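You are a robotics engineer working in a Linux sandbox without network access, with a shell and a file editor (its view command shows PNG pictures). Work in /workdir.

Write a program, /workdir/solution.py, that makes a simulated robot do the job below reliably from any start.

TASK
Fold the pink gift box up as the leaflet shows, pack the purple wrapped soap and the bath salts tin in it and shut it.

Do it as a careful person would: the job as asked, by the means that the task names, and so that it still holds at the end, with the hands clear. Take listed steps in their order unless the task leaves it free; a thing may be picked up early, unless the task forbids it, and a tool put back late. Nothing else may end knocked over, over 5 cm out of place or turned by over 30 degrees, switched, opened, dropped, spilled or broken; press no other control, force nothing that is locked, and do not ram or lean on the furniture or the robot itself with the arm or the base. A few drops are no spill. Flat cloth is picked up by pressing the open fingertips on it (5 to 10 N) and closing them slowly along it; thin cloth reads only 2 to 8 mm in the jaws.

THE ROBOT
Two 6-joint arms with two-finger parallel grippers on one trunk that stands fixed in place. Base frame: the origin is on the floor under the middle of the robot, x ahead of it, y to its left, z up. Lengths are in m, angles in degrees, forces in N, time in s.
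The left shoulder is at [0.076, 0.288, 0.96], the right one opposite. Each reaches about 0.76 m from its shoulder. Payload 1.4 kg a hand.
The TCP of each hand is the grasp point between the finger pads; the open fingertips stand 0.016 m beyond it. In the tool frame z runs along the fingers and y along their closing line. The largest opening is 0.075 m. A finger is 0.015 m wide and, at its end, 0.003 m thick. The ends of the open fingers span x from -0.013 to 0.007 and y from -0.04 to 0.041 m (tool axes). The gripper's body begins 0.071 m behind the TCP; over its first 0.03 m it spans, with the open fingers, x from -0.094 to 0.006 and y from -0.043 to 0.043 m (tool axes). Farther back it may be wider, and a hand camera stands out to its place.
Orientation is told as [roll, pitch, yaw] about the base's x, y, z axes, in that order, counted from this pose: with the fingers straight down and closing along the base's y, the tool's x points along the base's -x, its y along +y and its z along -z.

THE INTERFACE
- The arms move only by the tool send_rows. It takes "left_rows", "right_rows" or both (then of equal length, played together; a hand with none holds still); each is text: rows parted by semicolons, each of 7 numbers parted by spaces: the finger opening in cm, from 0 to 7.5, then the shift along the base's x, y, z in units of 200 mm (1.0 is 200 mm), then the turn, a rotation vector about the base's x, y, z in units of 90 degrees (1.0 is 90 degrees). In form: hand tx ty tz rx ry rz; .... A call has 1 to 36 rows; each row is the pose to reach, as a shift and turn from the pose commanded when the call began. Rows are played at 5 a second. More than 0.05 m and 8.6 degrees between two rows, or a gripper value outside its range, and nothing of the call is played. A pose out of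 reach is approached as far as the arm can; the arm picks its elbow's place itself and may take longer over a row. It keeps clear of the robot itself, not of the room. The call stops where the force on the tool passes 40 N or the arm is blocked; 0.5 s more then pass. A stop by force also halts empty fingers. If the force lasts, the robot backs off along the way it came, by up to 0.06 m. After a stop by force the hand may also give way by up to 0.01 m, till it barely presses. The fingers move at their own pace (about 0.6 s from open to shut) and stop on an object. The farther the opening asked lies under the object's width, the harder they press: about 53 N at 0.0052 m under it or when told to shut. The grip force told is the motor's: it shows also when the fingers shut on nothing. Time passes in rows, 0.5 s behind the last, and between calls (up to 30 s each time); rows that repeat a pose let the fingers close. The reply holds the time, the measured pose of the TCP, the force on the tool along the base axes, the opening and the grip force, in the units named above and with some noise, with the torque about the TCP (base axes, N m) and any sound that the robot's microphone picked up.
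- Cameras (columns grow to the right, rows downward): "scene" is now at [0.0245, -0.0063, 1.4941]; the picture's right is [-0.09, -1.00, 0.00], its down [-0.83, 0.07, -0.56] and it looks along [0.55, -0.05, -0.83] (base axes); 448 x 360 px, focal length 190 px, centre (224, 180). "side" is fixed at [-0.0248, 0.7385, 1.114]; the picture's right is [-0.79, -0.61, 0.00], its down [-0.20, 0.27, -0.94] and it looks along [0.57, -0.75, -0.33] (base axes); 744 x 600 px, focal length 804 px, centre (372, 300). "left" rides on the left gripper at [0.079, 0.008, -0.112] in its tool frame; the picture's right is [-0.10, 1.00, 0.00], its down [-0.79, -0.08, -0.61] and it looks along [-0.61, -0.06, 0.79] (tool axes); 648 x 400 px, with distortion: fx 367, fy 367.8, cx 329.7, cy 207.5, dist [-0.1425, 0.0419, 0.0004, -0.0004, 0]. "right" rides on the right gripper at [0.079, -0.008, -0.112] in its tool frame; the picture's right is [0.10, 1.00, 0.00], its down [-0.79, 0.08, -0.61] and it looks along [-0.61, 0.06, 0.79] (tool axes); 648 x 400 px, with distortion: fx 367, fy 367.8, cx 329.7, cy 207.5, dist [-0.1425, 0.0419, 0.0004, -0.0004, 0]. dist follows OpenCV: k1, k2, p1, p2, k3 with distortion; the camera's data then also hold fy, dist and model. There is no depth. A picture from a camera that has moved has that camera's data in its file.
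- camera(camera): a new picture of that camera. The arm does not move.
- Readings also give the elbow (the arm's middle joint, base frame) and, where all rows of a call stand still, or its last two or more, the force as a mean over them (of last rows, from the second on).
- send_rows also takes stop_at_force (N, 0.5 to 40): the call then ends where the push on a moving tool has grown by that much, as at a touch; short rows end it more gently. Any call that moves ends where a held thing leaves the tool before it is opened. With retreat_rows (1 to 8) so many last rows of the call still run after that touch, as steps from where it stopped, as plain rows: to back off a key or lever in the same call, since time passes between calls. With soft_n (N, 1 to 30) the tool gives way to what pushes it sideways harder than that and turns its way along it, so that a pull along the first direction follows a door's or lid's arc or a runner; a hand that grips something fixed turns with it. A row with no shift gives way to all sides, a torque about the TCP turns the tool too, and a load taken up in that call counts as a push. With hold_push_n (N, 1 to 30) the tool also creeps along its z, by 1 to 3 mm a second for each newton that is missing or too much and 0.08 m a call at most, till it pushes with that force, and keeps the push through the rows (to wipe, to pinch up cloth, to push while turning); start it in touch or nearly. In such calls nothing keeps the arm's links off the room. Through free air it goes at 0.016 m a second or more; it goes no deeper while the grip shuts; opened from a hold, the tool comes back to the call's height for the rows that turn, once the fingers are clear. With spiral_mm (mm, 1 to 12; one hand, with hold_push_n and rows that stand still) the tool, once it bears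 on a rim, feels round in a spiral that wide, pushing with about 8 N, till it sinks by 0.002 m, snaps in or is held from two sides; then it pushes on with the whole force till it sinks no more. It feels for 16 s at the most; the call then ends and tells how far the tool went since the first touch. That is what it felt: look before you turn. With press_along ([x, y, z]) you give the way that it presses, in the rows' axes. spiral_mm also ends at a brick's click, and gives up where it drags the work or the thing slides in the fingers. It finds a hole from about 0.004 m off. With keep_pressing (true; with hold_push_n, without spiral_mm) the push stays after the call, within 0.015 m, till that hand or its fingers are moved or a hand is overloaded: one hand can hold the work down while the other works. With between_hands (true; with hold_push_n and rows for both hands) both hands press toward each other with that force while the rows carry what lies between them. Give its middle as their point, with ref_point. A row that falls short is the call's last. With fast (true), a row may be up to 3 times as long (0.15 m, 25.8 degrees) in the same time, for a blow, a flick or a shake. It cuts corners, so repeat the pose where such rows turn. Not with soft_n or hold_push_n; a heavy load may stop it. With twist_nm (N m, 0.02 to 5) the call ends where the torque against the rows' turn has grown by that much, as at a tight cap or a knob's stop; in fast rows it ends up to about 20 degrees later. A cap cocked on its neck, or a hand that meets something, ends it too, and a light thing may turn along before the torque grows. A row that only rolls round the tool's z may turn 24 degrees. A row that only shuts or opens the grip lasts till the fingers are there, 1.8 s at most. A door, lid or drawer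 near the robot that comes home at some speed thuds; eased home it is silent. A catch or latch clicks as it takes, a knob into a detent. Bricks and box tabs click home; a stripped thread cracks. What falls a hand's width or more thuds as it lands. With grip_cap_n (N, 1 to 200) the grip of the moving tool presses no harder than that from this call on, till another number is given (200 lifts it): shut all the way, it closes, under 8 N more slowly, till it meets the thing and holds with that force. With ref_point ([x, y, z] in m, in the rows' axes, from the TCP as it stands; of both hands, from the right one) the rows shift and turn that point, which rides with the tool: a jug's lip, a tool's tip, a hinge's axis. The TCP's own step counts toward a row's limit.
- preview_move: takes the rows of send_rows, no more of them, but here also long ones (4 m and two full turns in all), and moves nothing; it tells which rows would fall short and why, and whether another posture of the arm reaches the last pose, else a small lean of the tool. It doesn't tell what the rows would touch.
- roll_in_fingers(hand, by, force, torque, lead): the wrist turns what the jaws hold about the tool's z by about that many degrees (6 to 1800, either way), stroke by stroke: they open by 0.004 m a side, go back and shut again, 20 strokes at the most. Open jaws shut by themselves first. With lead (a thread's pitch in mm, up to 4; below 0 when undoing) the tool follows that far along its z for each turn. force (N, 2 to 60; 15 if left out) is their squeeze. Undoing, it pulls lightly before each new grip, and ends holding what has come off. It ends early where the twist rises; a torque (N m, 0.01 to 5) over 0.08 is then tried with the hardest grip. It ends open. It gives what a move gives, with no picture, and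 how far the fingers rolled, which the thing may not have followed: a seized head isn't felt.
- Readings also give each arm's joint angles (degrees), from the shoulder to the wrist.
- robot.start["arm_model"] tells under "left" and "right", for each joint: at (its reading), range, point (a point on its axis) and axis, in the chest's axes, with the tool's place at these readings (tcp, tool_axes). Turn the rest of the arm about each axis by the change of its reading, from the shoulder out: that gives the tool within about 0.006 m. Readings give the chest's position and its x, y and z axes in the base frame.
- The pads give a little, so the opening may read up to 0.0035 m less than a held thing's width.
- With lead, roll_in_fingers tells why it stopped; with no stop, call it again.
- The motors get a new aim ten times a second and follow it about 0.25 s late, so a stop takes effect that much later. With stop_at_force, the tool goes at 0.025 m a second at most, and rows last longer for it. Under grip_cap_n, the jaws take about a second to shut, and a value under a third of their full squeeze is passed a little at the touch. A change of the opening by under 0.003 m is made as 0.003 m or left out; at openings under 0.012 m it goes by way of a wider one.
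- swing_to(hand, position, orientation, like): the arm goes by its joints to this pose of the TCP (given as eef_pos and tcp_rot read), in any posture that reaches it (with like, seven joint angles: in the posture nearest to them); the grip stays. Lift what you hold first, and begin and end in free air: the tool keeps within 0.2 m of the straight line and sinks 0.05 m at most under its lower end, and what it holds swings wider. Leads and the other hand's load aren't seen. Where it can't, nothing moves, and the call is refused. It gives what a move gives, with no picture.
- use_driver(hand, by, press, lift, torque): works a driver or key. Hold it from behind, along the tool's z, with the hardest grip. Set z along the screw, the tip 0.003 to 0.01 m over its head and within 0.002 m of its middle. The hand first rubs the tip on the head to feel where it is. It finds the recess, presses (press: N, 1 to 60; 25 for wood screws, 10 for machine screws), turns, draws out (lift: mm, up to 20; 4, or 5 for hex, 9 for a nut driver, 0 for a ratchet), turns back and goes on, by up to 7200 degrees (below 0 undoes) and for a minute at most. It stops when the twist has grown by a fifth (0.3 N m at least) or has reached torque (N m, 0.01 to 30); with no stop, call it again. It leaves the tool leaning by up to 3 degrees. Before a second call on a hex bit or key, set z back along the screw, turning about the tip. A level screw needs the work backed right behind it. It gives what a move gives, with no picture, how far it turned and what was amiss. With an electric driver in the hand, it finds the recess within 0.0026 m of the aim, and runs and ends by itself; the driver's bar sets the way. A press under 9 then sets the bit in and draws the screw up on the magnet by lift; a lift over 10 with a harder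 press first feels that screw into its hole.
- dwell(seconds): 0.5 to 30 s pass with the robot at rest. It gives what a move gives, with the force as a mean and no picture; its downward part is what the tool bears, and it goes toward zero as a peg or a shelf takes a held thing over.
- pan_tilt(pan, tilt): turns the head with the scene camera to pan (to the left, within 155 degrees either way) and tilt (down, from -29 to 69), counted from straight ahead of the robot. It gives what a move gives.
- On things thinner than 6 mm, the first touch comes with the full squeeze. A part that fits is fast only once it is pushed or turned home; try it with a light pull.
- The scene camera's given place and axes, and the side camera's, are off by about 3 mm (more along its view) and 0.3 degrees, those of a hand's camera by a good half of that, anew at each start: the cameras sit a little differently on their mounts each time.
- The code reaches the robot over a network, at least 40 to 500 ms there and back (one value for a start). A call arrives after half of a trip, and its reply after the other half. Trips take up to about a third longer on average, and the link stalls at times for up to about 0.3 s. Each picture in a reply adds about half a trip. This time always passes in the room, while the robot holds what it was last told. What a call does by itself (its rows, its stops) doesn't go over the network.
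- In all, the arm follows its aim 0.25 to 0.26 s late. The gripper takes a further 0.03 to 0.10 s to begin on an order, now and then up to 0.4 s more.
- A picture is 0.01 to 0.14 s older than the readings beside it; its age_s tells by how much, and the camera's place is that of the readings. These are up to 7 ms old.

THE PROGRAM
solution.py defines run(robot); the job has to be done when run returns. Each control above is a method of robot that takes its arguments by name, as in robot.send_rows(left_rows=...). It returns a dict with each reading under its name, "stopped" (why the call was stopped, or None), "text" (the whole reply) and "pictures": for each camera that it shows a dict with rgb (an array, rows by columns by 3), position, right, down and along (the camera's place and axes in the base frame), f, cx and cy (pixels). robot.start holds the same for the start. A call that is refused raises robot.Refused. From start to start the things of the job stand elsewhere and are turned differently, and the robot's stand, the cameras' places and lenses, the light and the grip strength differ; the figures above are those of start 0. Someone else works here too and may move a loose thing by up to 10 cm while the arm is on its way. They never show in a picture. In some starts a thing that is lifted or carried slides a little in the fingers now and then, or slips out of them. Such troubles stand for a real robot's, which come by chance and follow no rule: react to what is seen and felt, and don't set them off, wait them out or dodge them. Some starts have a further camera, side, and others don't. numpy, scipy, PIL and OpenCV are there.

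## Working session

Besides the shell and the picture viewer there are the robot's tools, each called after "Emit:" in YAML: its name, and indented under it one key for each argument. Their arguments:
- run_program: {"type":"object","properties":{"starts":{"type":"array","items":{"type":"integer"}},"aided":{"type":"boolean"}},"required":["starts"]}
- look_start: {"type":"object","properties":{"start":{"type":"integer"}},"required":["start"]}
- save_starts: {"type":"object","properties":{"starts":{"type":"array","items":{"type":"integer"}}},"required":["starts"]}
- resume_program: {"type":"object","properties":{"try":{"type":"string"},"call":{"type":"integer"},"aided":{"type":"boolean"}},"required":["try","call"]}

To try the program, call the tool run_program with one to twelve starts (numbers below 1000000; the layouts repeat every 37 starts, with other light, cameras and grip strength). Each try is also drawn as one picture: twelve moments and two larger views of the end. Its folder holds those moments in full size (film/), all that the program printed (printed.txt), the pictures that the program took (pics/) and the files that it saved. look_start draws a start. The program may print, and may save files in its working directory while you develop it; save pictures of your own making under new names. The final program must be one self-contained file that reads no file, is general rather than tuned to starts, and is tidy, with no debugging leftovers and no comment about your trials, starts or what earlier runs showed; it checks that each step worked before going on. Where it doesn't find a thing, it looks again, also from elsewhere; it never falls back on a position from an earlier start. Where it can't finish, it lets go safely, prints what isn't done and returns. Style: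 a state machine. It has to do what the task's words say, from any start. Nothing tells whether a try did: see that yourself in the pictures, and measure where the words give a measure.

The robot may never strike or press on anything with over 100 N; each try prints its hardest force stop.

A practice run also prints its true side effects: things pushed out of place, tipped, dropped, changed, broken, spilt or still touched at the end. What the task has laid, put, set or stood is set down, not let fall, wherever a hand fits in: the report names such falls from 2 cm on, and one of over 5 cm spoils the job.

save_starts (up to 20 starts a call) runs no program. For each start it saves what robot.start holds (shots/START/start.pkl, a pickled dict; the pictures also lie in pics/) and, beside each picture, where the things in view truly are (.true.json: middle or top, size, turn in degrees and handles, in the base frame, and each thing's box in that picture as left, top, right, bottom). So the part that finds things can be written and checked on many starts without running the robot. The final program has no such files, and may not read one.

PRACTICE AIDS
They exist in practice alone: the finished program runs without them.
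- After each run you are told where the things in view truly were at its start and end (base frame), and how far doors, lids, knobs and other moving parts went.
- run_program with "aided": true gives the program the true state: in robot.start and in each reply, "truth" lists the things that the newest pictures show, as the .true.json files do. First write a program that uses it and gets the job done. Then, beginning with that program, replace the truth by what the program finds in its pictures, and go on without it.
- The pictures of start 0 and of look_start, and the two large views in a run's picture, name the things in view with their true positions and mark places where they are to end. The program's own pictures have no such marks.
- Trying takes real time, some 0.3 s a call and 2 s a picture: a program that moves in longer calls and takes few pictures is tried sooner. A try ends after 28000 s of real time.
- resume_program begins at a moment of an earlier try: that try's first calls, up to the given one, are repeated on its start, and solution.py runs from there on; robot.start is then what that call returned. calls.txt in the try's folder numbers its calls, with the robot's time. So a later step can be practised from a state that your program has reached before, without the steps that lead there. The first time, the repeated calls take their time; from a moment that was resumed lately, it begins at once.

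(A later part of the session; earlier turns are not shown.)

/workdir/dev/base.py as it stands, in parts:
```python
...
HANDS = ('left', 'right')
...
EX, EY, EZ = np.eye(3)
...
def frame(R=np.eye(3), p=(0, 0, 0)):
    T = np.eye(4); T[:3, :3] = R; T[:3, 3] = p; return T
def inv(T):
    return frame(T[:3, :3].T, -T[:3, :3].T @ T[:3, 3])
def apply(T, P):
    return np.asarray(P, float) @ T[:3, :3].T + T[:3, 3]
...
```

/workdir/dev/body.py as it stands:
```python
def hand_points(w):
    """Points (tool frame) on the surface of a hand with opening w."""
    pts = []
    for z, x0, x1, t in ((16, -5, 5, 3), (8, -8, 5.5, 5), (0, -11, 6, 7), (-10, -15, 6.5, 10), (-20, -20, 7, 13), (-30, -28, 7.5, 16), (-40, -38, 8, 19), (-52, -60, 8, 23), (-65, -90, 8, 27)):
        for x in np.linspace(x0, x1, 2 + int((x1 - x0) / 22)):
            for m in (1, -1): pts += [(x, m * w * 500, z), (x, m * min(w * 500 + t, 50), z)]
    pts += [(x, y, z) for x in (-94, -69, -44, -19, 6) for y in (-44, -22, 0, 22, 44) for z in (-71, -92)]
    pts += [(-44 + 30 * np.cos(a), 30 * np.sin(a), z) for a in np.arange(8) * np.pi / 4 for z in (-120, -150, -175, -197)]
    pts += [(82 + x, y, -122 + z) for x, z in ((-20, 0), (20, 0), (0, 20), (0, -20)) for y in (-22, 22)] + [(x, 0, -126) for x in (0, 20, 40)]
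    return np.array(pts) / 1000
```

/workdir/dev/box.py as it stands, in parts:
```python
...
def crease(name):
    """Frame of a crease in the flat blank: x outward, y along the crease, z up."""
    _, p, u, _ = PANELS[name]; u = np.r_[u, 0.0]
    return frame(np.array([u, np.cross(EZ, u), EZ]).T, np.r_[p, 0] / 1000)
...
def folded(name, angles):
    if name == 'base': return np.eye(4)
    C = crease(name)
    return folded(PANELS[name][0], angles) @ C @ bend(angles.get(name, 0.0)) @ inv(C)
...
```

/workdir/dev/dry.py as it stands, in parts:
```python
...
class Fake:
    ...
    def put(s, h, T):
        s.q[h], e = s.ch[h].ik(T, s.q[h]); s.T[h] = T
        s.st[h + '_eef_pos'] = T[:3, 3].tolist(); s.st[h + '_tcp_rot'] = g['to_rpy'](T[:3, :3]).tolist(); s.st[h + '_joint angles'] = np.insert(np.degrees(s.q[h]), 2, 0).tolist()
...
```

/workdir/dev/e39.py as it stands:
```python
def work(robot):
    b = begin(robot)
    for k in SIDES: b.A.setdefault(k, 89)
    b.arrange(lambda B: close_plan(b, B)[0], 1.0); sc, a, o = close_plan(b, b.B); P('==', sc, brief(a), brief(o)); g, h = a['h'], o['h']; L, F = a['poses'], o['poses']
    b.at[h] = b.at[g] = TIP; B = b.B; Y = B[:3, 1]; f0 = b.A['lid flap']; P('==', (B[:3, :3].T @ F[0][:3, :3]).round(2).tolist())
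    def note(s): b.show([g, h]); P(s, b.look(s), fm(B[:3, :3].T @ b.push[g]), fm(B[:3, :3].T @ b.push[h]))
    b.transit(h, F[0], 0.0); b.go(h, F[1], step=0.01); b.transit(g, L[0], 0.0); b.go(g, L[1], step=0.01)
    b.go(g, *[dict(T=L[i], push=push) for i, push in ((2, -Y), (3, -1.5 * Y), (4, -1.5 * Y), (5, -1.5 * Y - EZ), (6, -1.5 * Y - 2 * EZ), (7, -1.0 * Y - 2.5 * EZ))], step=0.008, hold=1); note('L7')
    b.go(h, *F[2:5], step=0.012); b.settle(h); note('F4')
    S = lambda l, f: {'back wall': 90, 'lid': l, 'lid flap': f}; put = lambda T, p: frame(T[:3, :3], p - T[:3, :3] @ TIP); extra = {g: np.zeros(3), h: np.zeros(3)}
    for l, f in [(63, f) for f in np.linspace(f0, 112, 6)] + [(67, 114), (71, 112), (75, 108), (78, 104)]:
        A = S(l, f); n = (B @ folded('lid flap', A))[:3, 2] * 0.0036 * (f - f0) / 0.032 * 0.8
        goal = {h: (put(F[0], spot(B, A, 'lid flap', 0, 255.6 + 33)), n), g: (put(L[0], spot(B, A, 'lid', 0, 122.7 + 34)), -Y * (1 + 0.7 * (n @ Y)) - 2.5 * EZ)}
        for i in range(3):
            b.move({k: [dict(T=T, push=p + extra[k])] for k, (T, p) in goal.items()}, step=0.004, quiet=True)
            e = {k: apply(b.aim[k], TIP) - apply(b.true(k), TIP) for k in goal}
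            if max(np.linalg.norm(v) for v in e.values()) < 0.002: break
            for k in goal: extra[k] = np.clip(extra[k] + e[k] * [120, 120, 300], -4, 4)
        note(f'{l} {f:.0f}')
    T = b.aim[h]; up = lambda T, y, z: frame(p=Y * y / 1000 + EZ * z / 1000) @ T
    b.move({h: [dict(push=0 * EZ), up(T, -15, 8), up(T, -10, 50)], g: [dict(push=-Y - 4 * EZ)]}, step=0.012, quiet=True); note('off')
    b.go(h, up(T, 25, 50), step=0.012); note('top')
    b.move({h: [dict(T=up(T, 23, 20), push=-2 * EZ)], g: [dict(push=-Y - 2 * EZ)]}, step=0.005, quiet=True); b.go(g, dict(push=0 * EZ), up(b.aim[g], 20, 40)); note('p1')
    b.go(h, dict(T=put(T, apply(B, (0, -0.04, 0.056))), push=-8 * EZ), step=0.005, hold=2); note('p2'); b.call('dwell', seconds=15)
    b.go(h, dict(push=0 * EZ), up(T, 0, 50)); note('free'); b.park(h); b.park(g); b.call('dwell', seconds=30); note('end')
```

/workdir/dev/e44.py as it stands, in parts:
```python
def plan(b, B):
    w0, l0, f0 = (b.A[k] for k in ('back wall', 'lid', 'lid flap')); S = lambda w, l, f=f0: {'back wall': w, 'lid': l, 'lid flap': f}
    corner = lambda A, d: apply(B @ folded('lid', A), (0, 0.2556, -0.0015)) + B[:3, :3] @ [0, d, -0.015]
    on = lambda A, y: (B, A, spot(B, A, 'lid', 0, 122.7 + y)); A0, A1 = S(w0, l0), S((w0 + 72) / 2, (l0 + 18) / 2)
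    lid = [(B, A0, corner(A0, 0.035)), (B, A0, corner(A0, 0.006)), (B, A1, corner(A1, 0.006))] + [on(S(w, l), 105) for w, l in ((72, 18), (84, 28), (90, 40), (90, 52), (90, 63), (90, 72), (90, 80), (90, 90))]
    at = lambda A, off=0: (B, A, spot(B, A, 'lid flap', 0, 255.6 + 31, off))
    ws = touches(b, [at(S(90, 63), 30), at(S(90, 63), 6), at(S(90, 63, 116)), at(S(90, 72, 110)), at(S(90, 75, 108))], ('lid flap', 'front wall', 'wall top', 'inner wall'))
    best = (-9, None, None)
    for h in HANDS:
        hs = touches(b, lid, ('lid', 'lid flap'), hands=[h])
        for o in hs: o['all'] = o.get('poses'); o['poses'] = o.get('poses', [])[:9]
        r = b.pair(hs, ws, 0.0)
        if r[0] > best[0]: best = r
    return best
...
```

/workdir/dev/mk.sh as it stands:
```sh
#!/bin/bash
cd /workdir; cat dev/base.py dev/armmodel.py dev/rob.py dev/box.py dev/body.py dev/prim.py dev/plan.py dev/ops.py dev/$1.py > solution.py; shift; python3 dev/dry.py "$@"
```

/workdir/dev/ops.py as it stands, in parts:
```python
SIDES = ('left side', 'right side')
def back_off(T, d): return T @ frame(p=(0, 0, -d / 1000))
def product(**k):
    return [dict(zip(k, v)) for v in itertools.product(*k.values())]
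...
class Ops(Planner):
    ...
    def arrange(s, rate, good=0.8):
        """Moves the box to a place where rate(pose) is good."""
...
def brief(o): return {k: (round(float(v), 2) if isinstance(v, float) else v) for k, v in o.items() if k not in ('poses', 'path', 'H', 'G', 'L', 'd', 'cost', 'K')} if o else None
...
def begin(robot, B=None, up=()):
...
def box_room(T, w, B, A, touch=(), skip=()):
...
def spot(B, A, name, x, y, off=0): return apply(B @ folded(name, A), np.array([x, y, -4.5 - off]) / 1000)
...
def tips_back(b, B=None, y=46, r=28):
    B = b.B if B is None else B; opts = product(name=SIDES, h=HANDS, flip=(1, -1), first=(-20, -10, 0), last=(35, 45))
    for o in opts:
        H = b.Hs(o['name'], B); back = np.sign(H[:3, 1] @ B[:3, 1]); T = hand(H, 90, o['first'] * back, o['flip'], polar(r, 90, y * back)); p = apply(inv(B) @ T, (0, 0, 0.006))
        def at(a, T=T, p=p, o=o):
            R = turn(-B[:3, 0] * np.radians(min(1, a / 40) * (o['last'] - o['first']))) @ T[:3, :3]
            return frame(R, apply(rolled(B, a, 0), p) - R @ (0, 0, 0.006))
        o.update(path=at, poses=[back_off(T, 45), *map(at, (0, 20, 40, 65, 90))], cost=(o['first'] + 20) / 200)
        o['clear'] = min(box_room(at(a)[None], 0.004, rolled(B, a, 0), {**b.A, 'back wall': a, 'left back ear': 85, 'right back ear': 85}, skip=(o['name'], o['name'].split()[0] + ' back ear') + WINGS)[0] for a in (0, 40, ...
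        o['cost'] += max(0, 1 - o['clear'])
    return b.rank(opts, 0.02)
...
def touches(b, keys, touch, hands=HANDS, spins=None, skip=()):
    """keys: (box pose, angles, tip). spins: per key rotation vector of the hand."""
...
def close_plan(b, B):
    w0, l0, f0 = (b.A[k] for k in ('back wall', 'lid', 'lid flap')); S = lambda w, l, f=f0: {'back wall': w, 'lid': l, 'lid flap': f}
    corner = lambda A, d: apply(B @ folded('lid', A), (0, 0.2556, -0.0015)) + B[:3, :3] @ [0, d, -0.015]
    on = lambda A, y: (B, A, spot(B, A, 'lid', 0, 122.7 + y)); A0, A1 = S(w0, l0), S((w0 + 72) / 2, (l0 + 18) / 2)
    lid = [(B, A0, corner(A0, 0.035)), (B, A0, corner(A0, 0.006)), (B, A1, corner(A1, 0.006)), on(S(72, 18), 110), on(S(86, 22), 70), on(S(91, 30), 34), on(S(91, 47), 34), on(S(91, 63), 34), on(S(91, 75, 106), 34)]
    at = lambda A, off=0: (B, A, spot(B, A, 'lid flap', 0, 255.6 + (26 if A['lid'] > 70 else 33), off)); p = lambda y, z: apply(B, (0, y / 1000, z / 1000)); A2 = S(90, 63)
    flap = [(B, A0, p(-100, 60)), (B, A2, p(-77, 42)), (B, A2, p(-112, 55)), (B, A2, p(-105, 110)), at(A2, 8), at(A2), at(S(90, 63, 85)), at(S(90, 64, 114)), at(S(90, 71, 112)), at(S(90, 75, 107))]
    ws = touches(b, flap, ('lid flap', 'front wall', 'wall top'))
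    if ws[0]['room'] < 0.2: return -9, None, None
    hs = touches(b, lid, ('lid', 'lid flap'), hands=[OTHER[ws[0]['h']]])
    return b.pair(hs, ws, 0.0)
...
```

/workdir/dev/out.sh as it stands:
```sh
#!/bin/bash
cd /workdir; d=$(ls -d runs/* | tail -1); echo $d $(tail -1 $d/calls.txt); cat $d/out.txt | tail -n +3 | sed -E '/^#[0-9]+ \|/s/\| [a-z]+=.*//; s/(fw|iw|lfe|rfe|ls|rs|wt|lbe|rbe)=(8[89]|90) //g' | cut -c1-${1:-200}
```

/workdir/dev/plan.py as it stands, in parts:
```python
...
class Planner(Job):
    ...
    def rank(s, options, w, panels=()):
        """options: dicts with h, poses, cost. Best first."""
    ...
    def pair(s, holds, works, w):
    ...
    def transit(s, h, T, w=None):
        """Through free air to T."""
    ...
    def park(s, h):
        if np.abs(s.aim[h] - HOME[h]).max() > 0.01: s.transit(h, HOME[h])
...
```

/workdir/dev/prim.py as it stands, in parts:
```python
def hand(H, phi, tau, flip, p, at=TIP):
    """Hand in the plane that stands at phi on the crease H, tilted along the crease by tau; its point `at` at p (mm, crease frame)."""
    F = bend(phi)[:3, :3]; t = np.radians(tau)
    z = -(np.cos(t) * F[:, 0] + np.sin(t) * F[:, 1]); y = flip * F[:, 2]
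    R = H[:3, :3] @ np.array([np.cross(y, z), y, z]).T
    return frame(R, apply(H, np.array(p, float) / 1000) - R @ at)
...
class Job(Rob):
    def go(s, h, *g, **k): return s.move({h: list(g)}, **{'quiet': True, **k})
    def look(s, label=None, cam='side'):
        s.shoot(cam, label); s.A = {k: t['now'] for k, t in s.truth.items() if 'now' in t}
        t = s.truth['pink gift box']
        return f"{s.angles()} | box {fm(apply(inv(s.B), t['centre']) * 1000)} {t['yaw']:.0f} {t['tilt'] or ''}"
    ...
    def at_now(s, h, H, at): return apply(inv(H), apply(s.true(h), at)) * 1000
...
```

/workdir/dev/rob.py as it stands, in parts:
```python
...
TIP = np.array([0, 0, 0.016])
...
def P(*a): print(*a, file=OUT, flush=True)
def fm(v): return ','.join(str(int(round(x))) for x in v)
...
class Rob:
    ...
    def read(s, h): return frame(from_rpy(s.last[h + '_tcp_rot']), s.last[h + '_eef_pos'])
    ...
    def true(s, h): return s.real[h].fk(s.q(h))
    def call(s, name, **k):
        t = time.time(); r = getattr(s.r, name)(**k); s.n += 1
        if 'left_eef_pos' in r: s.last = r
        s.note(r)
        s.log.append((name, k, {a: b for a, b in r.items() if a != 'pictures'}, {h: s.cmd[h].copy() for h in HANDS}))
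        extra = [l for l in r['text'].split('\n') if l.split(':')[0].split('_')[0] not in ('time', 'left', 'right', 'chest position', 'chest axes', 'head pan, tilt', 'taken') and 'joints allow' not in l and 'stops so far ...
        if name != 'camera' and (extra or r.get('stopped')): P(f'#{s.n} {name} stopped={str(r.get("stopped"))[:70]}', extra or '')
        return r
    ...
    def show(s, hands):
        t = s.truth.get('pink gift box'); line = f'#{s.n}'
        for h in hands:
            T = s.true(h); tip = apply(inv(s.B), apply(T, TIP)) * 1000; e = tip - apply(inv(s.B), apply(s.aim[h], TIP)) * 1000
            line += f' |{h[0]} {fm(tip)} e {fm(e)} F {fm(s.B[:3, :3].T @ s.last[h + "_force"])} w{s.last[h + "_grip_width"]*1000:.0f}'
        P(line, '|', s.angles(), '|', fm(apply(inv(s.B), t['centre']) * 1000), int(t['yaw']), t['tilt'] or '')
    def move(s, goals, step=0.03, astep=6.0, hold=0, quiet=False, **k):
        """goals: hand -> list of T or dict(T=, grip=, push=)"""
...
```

```bash
cd /workdir; cat > dev/e45.py <<'EOF'
def plan(b, B):
    w0, l0, f0 = (b.A[k] for k in ('back wall', 'lid', 'lid flap')); S = lambda w, l, f=f0: {'back wall': w, 'lid': l, 'lid flap': f}
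    corner = lambda A, d: apply(B @ folded('lid', A), (0, 0.2556, -0.0015)) + B[:3, :3] @ [0, d, -0.015]
    on = lambda w, l, y, lean=35: (S(w, l), spot(B, S(w, l), 'lid', 0, 122.7 + y, -2), lean); A0, A1 = S(w0, l0), S((w0 + 72) / 2, (l0 + 18) / 2)
    keys = [(A0, corner(A0, 0.04), 35), (A0, corner(A0, 0.01), 35), (A1, corner(A1, 0.008), 35), on(72, 18, 110), on(84, 28, 92), on(90, 40, 72), on(90, 52, 65), on(90, 63, 64), on(90, 72, 65, 30), on(90, 80, 66, 26), on(90, 90, 66, 21)]
    H = B @ crease('back wall'); hs = product(h=HANDS, flip=(1, -1), tau=(-30, -15, 0, 15, 30))
    for o in hs:
        o['all'] = [hand(H, 90 - lean, o['tau'], o['flip'], apply(inv(H), p) * 1000, TIP + [0, o['flip'] * 0.039, 0]) for A, p, lean in keys]
        o.update(poses=o['all'][::-1][:3] + o['all'][:9], cost=abs(o['tau']) / 150 + max(0, 0.5 - min(box_room(T[None], 0.075, B, {**b.A, **k[0]}, ('lid', 'lid flap', 'back wall'), ('left back ear', 'right back ear'))[0] for T, k in zip(o['all'], keys))))
    hs = b.rank(hs, 0.075)
    at = lambda A, off=0: (B, A, spot(B, A, 'lid flap', 0, 255.6 + 29, off))
    ws = touches(b, [at(S(90, 63), 30), at(S(90, 63), 6), at(S(90, 63, 85)), at(S(90, 63, 114)), at(S(90, 72, 110))], ('lid flap', 'front wall', 'wall top', 'inner wall'))
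    return b.pair(hs, ws, 0.0)
def work(robot):
    b = begin(robot)
    for k in SIDES: b.A.setdefault(k, 89)
    b.arrange(lambda B: plan(b, B)[0], 1.3)
    sc, a, o = plan(b, b.B); L, F = a.pop('all'), o['poses']; P('==', sc, brief(a), brief(o)); g, h = a['h'], o['h']; f0 = b.A['lid flap']
    b.at[h] = TIP; front, rear = (TIP + [0, m * a['flip'] * 0.0375, 0] for m in (1, -1)); b.at[g] = front; B = b.B; Y = B[:3, 1]
    def note(s): b.show([g, h]); P(s, b.look(s), fm(b.at_now(g, B, front)), fm(b.at_now(g, B, rear)))
    b.transit(g, L[0], 0.075); b.go(g, L[1], step=0.01)
    b.go(g, *[dict(T=L[i], push=push) for i, push in ((2, -0.5 * Y), (3, -Y), (4, -Y), (5, -Y - 0.5 * EZ), (6, -Y - EZ), (7, -Y - 1.5 * EZ))], step=0.008, hold=1); note('63')
    b.A.update({'back wall': 90, 'lid': 63}); b.transit(h, F[0], 0.0); b.go(h, F[1], step=0.01); note('ready'); b.at[g] = rear
    S = lambda l, f: {'back wall': 90, 'lid': l, 'lid flap': f}; put = lambda T, p: frame(T[:3, :3], p - T[:3, :3] @ TIP); extra = {g: np.zeros(3), h: np.zeros(3)}
    for l, f, T in [(63, f, L[7]) for f in np.linspace(f0, 114, 5)[1:]] + [(72, 112, L[8])]:
        A = S(l, f); n = (B @ folded('lid flap', A))[:3, 2] * 0.0036 * (f - f0) / 0.029 * 0.8
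        goal = {h: (put(F[0], spot(B, A, 'lid flap', 0, 255.6 + 29)), n), g: (T, -Y * (0.5 + 0.8 * (n @ Y)) - 1.5 * EZ)}
        for i in range(3):
            b.move({k: [dict(T=T, push=p + extra[k])] for k, (T, p) in goal.items()}, step=0.004, quiet=True)
            e = {k: apply(b.aim[k], TIP) - apply(b.true(k), TIP) for k in goal}
            if max(np.linalg.norm(v) for v in e.values()) < 0.003: break
            for k in goal: extra[k] = np.clip(extra[k] + e[k] * [120, 120, 300], -4, 4)
        note(f'{l} {f:.0f}')
    b.at[g] = front; b.go(g, dict(T=L[9], push=b.push[g] - 6 * EZ), step=0.004, hold=1); note('in')
    b.move({h: [dict(push=0 * EZ), frame(p=-Y * 0.02) @ b.aim[h]], g: [dict(push=-Y - 6 * EZ)]}, step=0.01, quiet=True); note('off')
    b.go(g, dict(T=L[10], push=-Y - 12 * EZ), step=0.004, hold=2); note('press'); b.park(h); b.call('dwell', seconds=20)
    b.go(g, dict(push=0 * EZ), back_off(b.aim[g], 50), step=0.01); note('free'); b.park(g); b.call('dwell', seconds=30); note('end')
EOF
FROM=051_start0:78 dev/mk.sh e45
```

```text
== 2.018917391357753 {'h': 'left', 'flip': -1, 'tau': 0, 'room': 1.92, 'score': 1.1} {'h': 'right', 'lean': np.int64(40), 'room': 1.12, 'score': 0.92}
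rows 205
```

Emit:
resume_program:
  try: "051_start0"
  call: 696
  aided: true

```text
start 0: the program ran to its end; ended at 1408 s after 45 calls; force stops 0; side effects: none; picture: runs/061_start0/film.png
truly, at the start (base frame, m): pink gift box middle [0.462, 0.098, 0.721], turned -14.0 degrees; purple wrapped soap middle [0.556, -0.25, 0.734], turned -80.0 degrees; pink gift box inside top [0.463, 0.1, 0.723], turned -14.0 degrees; bath salts tin middle [0.47, -0.258, 0.734], turned -84.0 degrees; pink gift box left side middle [0.358, 0.124, 0.721], turned to -0.0 degrees (shut 90.0, open 0.0); pink gift box left front ear middle [0.335, 0.029, 0.721], turned to -0.0 degrees (shut 90.0, open 0.0); pink gift box front wall middle [0.439, 0.004, 0.721], turned to -0.0 degrees (shut 90.0, open 0.0); pink gift box left back ear middle [0.381, 0.218, 0.721], turned to 0.0 degrees (shut 90.0, open 0.0); pink gift box wall top middle [0.432, -0.024, 0.721], turned to -0.0 degrees (shut 90.0, open 0.0); pink gift box inner wall middle [0.426, -0.052, 0.721], turned to -0.0 degrees (shut 90.0, open 0.0); pink gift box back wall middle [0.485, 0.193, 0.721], turned to -0.0 degrees (shut 90.0, open 0.0); pink gift box right side middle [0.566, 0.073, 0.721], turned to -0.0 degrees (shut 90.0, open 0.0); pink gift box right front ear middle [0.543, -0.021, 0.721], turned to -0.0 degrees (shut 90.0, open 0.0); pink gift box left lid wing middle [0.414, 0.308, 0.721], turned to 0.0 degrees (shut 90.0, open 0.0); pink gift box lid middle [0.507, 0.282, 0.721], turned to 0.0 degrees (shut 90.0, open 0.0); pink gift box right back ear middle [0.589, 0.167, 0.721], turned to 0.0 degrees (shut 90.0, open 0.0)
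truly, at the end (base frame, m): pink gift box middle [0.397, -0.086, 0.721], turned -13.0 degrees; purple wrapped soap middle [0.368, -0.074, 0.733], turned -102.0 degrees; pink gift box inside top [0.398, -0.084, 0.723], turned -13.0 degrees; bath salts tin middle [0.429, -0.086, 0.733], turned -96.0 degrees; pink gift box wall top middle [0.382, -0.153, 0.773], turned to 82.7 degrees (shut 90.0, open 0.0); pink gift box front wall middle [0.382, -0.156, 0.747], turned to 89.5 degrees (shut 90.0, open 0.0); pink gift box inner wall middle [0.383, -0.149, 0.748], turned to 96.4 degrees (shut 90.0, open 0.0); black soap tray middle [0.513, -0.254, 0.724], turned -84.0 degrees; pink gift box lid flap middle [0.438, 0.096, 0.881], turned to 53.3 degrees (shut 90.0, open 0.0); pink gift box left lid wing middle [0.354, 0.065, 0.823], turned to 95.6 degrees (shut 90.0, open 0.0); pink gift box lid middle [0.43, 0.061, 0.809], turned to 8.3 degrees (shut 90.0, open 0.0); pink gift box left side middle [0.317, -0.068, 0.747], turned to 88.8 degrees (shut 90.0, open 0.0); pink gift box right side middle [0.477, -0.104, 0.747], turned to 88.8 degrees (shut 90.0, open 0.0)
truly, parts that move: pink gift box left side turns from 90 (shut) to 0 (open) degrees: -0 at the start, -0 to 88.8 on the way, 88.8 at the end; pink gift box left front ear turns from 90 (shut) to 0 (open) degrees: -0 at the start, -0 to -0 on the way, -0 at the end; pink gift box front wall turns from 90 (shut) to 0 (open) degrees: -0 at the start, -0 to 89.5 on the way, 89.5 at the end; pink gift box left back ear turns from 90 (shut) to 0 (open) degrees: 0 at the start, 0 to 88.2 on the way, 87.9 at the end; pink gift box wall top turns from 90 (shut) to 0 (open) degrees: -0 at the start, -0 to 82.7 on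 the way, 82.7 at the end; pink gift box inner wall turns from 90 (shut) to 0 (open) degrees: -0 at the start, -0 to 96.4 on the way, 96.4 at the end; pink gift box back wall turns from 90 (shut) to 0 (open) degrees: -0 at the start, -0 to 72.1 on the way, 68.3 at the end; pink gift box right side turns from 90 (shut) to 0 (open) degrees: -0 at the start, -0 to 88.8 on the way, 88.8 at the end
```

```bash
cd /workdir; dev/out.sh 170 | grep -v "^down \[\|^squeeze\|^lift\|^F \|centre"
```

```text
runs/061_start0 741 1408.3 s camera
box [  0.4114   0.0005 -10.9701] bw=36 iw=96 lbe=85 llw=96 lid=5 lf=53 rlw=88 wt=83
== 2.018376930681354 {'h': 'left', 'flip': -1, 'tau': 0, 'room': 1.91, 'score': 1.1} {'h': 'right', 'lean': np.int64(40), 'room': 1.12, 'score': 0.92}
#8 |l -2,49,55 e -2,2,-5 F 1,1,2 w75 |r -29,-434,213 e 0,0,0 F 0,0,0 w67 
63 bw=72 iw=96 llw=96 lid=12 lf=53 rlw=88 wt=83 | box 0,-74,-1 -11  -2,19,76 -2,80,34
#11 |l -2,49,55 e -2,2,-5 F 0,2,1 w75 |r -1,-78,107 e -1,-1,-1 F 0,-1,0 w0 
ready bw=72 iw=96 llw=96 lid=12 lf=53 rlw=88 wt=83 | box 0,-74,-1 -11  -2,18,76 -2,80,33
#15 |l -1,45,56 e -1,-2,-4 F -1,1,0 w75 |r -1,-70,93 e -1,2,-3 F -1,0,0 w0 
63 68 bw=72 iw=96 llw=96 lid=11 lf=53 rlw=88 wt=83 | box 1,-79,-1 -11  -1,15,78 -1,76,34
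#19 |l 0,42,59 e 0,-5,-2 F -1,0,-1 w75 |r 2,-63,90 e 2,4,0 F 0,0,0 w0 
63 84 bw=71 iw=96 llw=96 lid=11 lf=53 rlw=88 wt=83 | box 1,-82,-1 -11  0,12,81 0,72,36
#23 |l 0,42,59 e 0,-5,-1 F 2,0,-1 w75 |r 0,-57,84 e 0,4,-1 F -2,-1,1 w0 
63 99 bw=71 iw=96 llw=96 lid=11 lf=53 rlw=88 wt=83 | box 1,-83,-1 -11  0,12,81 0,73,37
#27 |l 1,43,58 e 1,-5,-2 F -2,0,0 w75 |r 1,-47,82 e 1,6,0 F 0,-1,2 w0 
63 114 bw=71 iw=96 llw=96 lid=11 lf=53 rlw=88 wt=83 | box 1,-83,-1 -11  0,12,80 1,73,36
#31 |l 4,41,57 e 4,-4,3 F 3,1,0 w75 |r -3,-55,62 e -3,3,-1 F -1,0,1 w0 
72 112 bw=70 iw=96 llw=96 lid=11 lf=53 rlw=88 wt=83 | box 2,-87,-1 -12  4,8,77 4,73,38
#33 |l -9,53,28 e -9,11,-20 F -1,1,0 w75 |r -3,-55,62 e -3,3,-1 F -2,-1,1 w0 
in bw=66 iw=96 llw=96 lid=11 lf=53 rlw=88 wt=83 | box 2,-87,-1 -12  -9,18,42 -9,88,14
#35 |l -10,53,27 e -10,11,-21 F -2,1,1 w75 |r -3,-78,62 e -3,0,-1 F 0,2,-1 w0 
off bw=66 iw=96 llw=96 lid=11 lf=53 rlw=88 wt=83 | box 2,-87,-1 -12  -9,19,41 -10,88,13
#37 |l -13,63,9 e -13,21,-30 F -1,1,5 w75 |r -3,-78,62 e -3,0,-1 F 2,1,-2 w0 
press bw=64 iw=96 llw=96 lid=11 lf=53 rlw=88 wt=83 | box 2,-87,-1 -12  -13,27,19 -13,100,0
#41 |l -1,62,83 e -1,2,-3 F 3,0,-2 w75 |r -29,-434,216 e 0,0,3 F 0,0,0 w0 
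free bw=68 iw=96 llw=96 lid=11 lf=53 rlw=88 wt=83 | box 2,-88,-1 -13  -1,27,96 -1,97,70
#44 |l -191,390,213 e -2,0,1 F 2,1,0 w75 |r -29,-435,217 e 1,-1,4 F 1,-1,0 w0 
end bw=68 iw=96 llw=96 lid=8 lf=53 rlw=88 wt=83 | box 2,-88,-1 -13  -184,353,213 -199,427,213
```

```bash
cd /workdir; python3 - <<'EOF'
s=open('dev/e45.py').read()
s=s.replace("ws = touches(b, [at(S(90, 63), 30),","p = lambda y, z: apply(B, (0, y / 1000, z / 1000)); A2 = S(90, 63)\n    ws = touches(b, [(B, A0, p(-100, 60)), (B, A2, p(-77, 42)), (B, A2, p(-112, 55)), (B, A2, p(-110, 105)),")
s=s.replace("    b.transit(g, L[0], 0.075);","    b.transit(h, F[0], 0.0); b.go(h, F[1], step=0.01); b.transit(g, L[0], 0.075);")
s=s.replace("b.transit(h, F[0], 0.0); b.go(h, F[1], step=0.01); note('ready')","b.go(g, dict(push=-1.5 * EZ)); b.go(h, *F[2:5], step=0.012); note('ready')")
s=s.replace("    b.go(g, *[dict(T=L[i], push=push) for i, push in ((2, -0.5 * Y), (3, -Y), (4, -Y), (5, -Y - 0.5 * EZ), (6, -Y - EZ), (7, -Y - 1.5 * EZ))], step=0.008, hold=1); note('63')","    for i, push in ((2, -0.5 * Y), (3, -Y), (4, -1.5 * Y), (5, -2 * Y - 0.5 * EZ), (6, -1.5 * Y - EZ), (7, -Y - 1.5 * EZ)): b.go(g, dict(T=L[i], push=push), step=0.008, hold=1); note(f'L{i}')")
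open('dev/e45.py','w').write(s)
EOF
FROM=051_start0:78 dev/mk.sh e45
```

```text
== 2.0141836305351855 {'h': 'left', 'flip': -1, 'tau': 0, 'room': 1.92, 'score': 1.1} {'h': 'right', 'lean': np.int64(40), 'room': 1.03, 'score': 0.92}
rows 231
```

Emit:
resume_program:
  try: "051_start0"
  call: 696
  aided: true

```text
start 0: the program ran to its end; ended at 1418 s after 56 calls; force stops 0; side effects: none; picture: runs/062_start0/film.png
truly, at the start (base frame, m): pink gift box middle [0.462, 0.098, 0.721], turned -14.0 degrees; purple wrapped soap middle [0.556, -0.25, 0.734], turned -80.0 degrees; pink gift box inside top [0.463, 0.1, 0.723], turned -14.0 degrees; bath salts tin middle [0.47, -0.258, 0.734], turned -84.0 degrees; pink gift box left side middle [0.358, 0.124, 0.721], turned to -0.0 degrees (shut 90.0, open 0.0); pink gift box left front ear middle [0.335, 0.029, 0.721], turned to -0.0 degrees (shut 90.0, open 0.0); pink gift box front wall middle [0.439, 0.004, 0.721], turned to -0.0 degrees (shut 90.0, open 0.0); pink gift box left back ear middle [0.381, 0.218, 0.721], turned to 0.0 degrees (shut 90.0, open 0.0); pink gift box wall top middle [0.432, -0.024, 0.721], turned to -0.0 degrees (shut 90.0, open 0.0); pink gift box inner wall middle [0.426, -0.052, 0.721], turned to -0.0 degrees (shut 90.0, open 0.0); pink gift box back wall middle [0.485, 0.193, 0.721], turned to -0.0 degrees (shut 90.0, open 0.0); pink gift box right side middle [0.566, 0.073, 0.721], turned to -0.0 degrees (shut 90.0, open 0.0); pink gift box right front ear middle [0.543, -0.021, 0.721], turned to -0.0 degrees (shut 90.0, open 0.0); pink gift box left lid wing middle [0.414, 0.308, 0.721], turned to 0.0 degrees (shut 90.0, open 0.0); pink gift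 box lid middle [0.507, 0.282, 0.721], turned to 0.0 degrees (shut 90.0, open 0.0); pink gift box right back ear middle [0.589, 0.167, 0.721], turned to 0.0 degrees (shut 90.0, open 0.0)
truly, at the end (base frame, m): pink gift box middle [0.411, 0.007, 0.721], turned -12.0 degrees; purple wrapped soap middle [0.382, 0.016, 0.733], turned -101.0 degrees; pink gift box inside top [0.411, 0.008, 0.723], turned -12.0 degrees; bath salts tin middle [0.443, 0.005, 0.733], turned -95.0 degrees; black soap tray middle [0.513, -0.254, 0.724], turned -84.0 degrees; pink gift box left back ear middle [0.373, 0.084, 0.747], turned to 89.5 degrees (shut 90.0, open 0.0); pink gift box wall top middle [0.397, -0.061, 0.773], turned to 82.7 degrees (shut 90.0, open 0.0); pink gift box back wall middle [0.425, 0.078, 0.747], turned to 87.7 degrees (shut 90.0, open 0.0); pink gift box front wall middle [0.396, -0.064, 0.747], turned to 89.5 degrees (shut 90.0, open 0.0); pink gift box inner wall middle [0.398, -0.057, 0.748], turned to 96.4 degrees (shut 90.0, open 0.0); pink gift box lid flap middle [0.399, -0.052, 0.745], turned to 84.6 degrees (shut 90.0, open 0.0); pink gift box left lid wing middle [0.338, 0.026, 0.75], turned to 95.0 degrees (shut 90.0, open 0.0); pink gift box left side middle [0.331, 0.023, 0.747], turned to 89.8 degrees (shut 90.0, open 0.0); pink gift box right back ear middle [0.477, 0.063, 0.747], turned to 89.5 degrees (shut 90.0, open 0.0)
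truly, parts that move: pink gift box left side turns from 90 (shut) to 0 (open) degrees: -0 at the start, -0 to 89.8 on the way, 89.8 at the end; pink gift box left front ear turns from 90 (shut) to 0 (open) degrees: -0 at the start, -0 to -0 on the way, -0 at the end; pink gift box front wall turns from 90 (shut) to 0 (open) degrees: -0 at the start, -0 to 89.5 on the way, 89.5 at the end; pink gift box left back ear turns from 90 (shut) to 0 (open) degrees: 0 at the start, 0 to 90 on the way, 89.5 at the end; pink gift box wall top turns from 90 (shut) to 0 (open) degrees: -0 at the start, -0 to 82.7 on the way, 82.7 at the end; pink gift box inner wall turns from 90 (shut) to 0 (open) degrees: -0 at the start, -0 to 96.4 on the way, 96.4 at the end; pink gift box back wall turns from 90 (shut) to 0 (open) degrees: -0 at the start, -0 to 90.5 on the way, 87.7 at the end; pink gift box right side turns from 90 (shut) to 0 (open) degrees: -0 at the start, -0 to 89.8 on the way, 89.8 at the end
```

```bash
cd /workdir; dev/out.sh 170 | grep -v "^down \[\|^squeeze\|^lift\|^F \|centre" | sed 's/iw=96 //; s/llw=96 //; s/rlw=88 //; s/wt=83 //'
```

```text
runs/062_start0 752 1417.6 s camera
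box [  0.4114   0.0005 -10.9701] bw=36 lbe=85 lid=5 lf=53 wt=83
== 2.013632547161376 {'h': 'left', 'flip': -1, 'tau': 0, 'room': 1.91, 'score': 1.1} {'h': 'right', 'lean': np.int64(40), 'room': 1.03, 'score': 0.92}
#9 |l 0,197,123 e 0,0,-1 F 2,1,0 w75 |r 2,-76,42 e 2,1,0 F 0,-1,0 w0 
L2 bw=51 lbe=86 lid=9 lf=53 rbe=86 | box 0,0,-1 -11  0,167,145 0,228,102
#11 |l -1,120,136 e -1,-2,-1 F 1,1,-1 w75 |r 2,-76,42 e 2,1,0 F -1,0,1 w0 
L3 bw=75 lid=13 lf=53 | box 0,0,-1 -11  -1,89,157 -1,150,114
#13 |l 0,74,116 e 0,-3,1 F 1,1,2 w75 |r 3,-76,42 e 3,1,0 F 0,0,1 w0 
L4 bw=90 lid=18 lf=53 | box 0,0,-1 -11  0,43,138 0,104,94
#15 |l 0,54,91 e 0,-5,5 F 0,1,4 w75 |r 3,-76,42 e 3,1,0 F -1,-1,1 w0 
L5 bw=90 lid=37 lf=53 | box 0,-1,-1 -11  0,24,113 1,84,69
#17 |l 0,49,76 e 0,-5,5 F -1,1,4 w75 |r 3,-76,42 e 3,1,0 F 0,-1,1 w0 
L6 bw=90 lid=48 lf=53 | box 0,-1,-1 -11  0,18,98 0,79,54
#19 |l 0,44,62 e 0,-4,2 F -1,0,2 w75 |r 2,-76,42 e 2,1,0 F 0,-1,1 w0 
L7 bw=90 lid=60 lf=53 | box 0,-1,-1 -11  0,13,84 0,74,40
#22 |l 0,46,59 e 0,-2,-1 F -2,0,3 w75 |r 0,-78,107 e 0,-1,-1 F -2,-1,1 w0 
ready bw=90 lid=63 lf=53 | box 0,-1,-1 -11  0,15,81 0,76,38
#26 |l 0,45,59 e 0,-3,-1 F 0,1,2 w75 |r 0,-71,94 e 0,1,-2 F -3,0,0 w0 
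63 68 bw=90 lid=64 lf=62 | box 0,-1,-1 -11  0,14,80 0,75,37
#30 |l -1,45,58 e -1,-3,-2 F -4,0,1 w75 |r 2,-64,89 e 2,2,-1 F 0,0,1 w0 
63 84 bw=89 lid=68 lf=69 | box 0,-1,-1 -11  -1,14,80 -1,75,36
#34 |l 1,45,59 e 1,-3,-2 F -1,1,0 w75 |r 0,-58,85 e 0,2,0 F 0,-3,1 w0 
63 99 bw=85 lid=72 lf=79 | box 0,0,-1 -11  1,14,80 1,75,37
#38 |l 0,45,59 e 0,-3,-1 F 1,2,1 w75 |r -1,-51,82 e -1,2,-1 F -3,-4,1 w0 
63 114 bw=85 lid=71 lf=99 | box -1,1,-1 -11  0,14,81 0,75,38
#42 |l 1,44,58 e 1,-1,4 F 0,2,2 w75 |r -2,-55,62 e -2,2,-1 F 0,-1,1 w0 
72 112 bw=86 lid=74 lf=100 | box -1,2,-1 -11  1,11,77 1,76,39
#44 |l -1,45,38 e -1,3,-10 F -5,1,3 w75 |r -1,-55,62 e -1,2,-1 F 1,-1,1 w0 
in bw=88 llw=95 lid=92 lf=88 | box -2,6,-1 -12  -1,11,53 -1,80,22
#46 |l -1,45,38 e -1,3,-10 F -1,1,3 w75 |r -1,-78,62 e -1,0,-1 F 2,1,-2 w0 
off bw=88 llw=95 lid=92 lf=87 | box -2,6,-1 -12  -1,11,53 -1,80,22
#48 |l -1,46,34 e -1,4,-5 F -3,1,11 w75 |r -1,-78,62 e -1,0,-1 F 2,2,0 w0 
press bw=88 llw=95 lid=95 lf=85 | box -2,6,-1 -12  -1,11,47 -1,82,22
#52 |l -2,60,84 e -2,0,-2 F -1,-1,-2 w75 |r -29,-435,213 e 0,-1,1 F 0,0,-1 w0 
free bw=88 llw=95 lid=95 lf=85 | box -2,6,-1 -12  -2,25,97 -2,95,71
#55 |l -191,390,212 e -1,0,0 F 2,1,0 w75 |r -29,-436,215 e 0,-2,2 F 1,0,-1 w0 
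end bw=88 llw=95 lid=95 lf=85 | box -2,6,-1 -12  -183,353,212 -198,427,212
```

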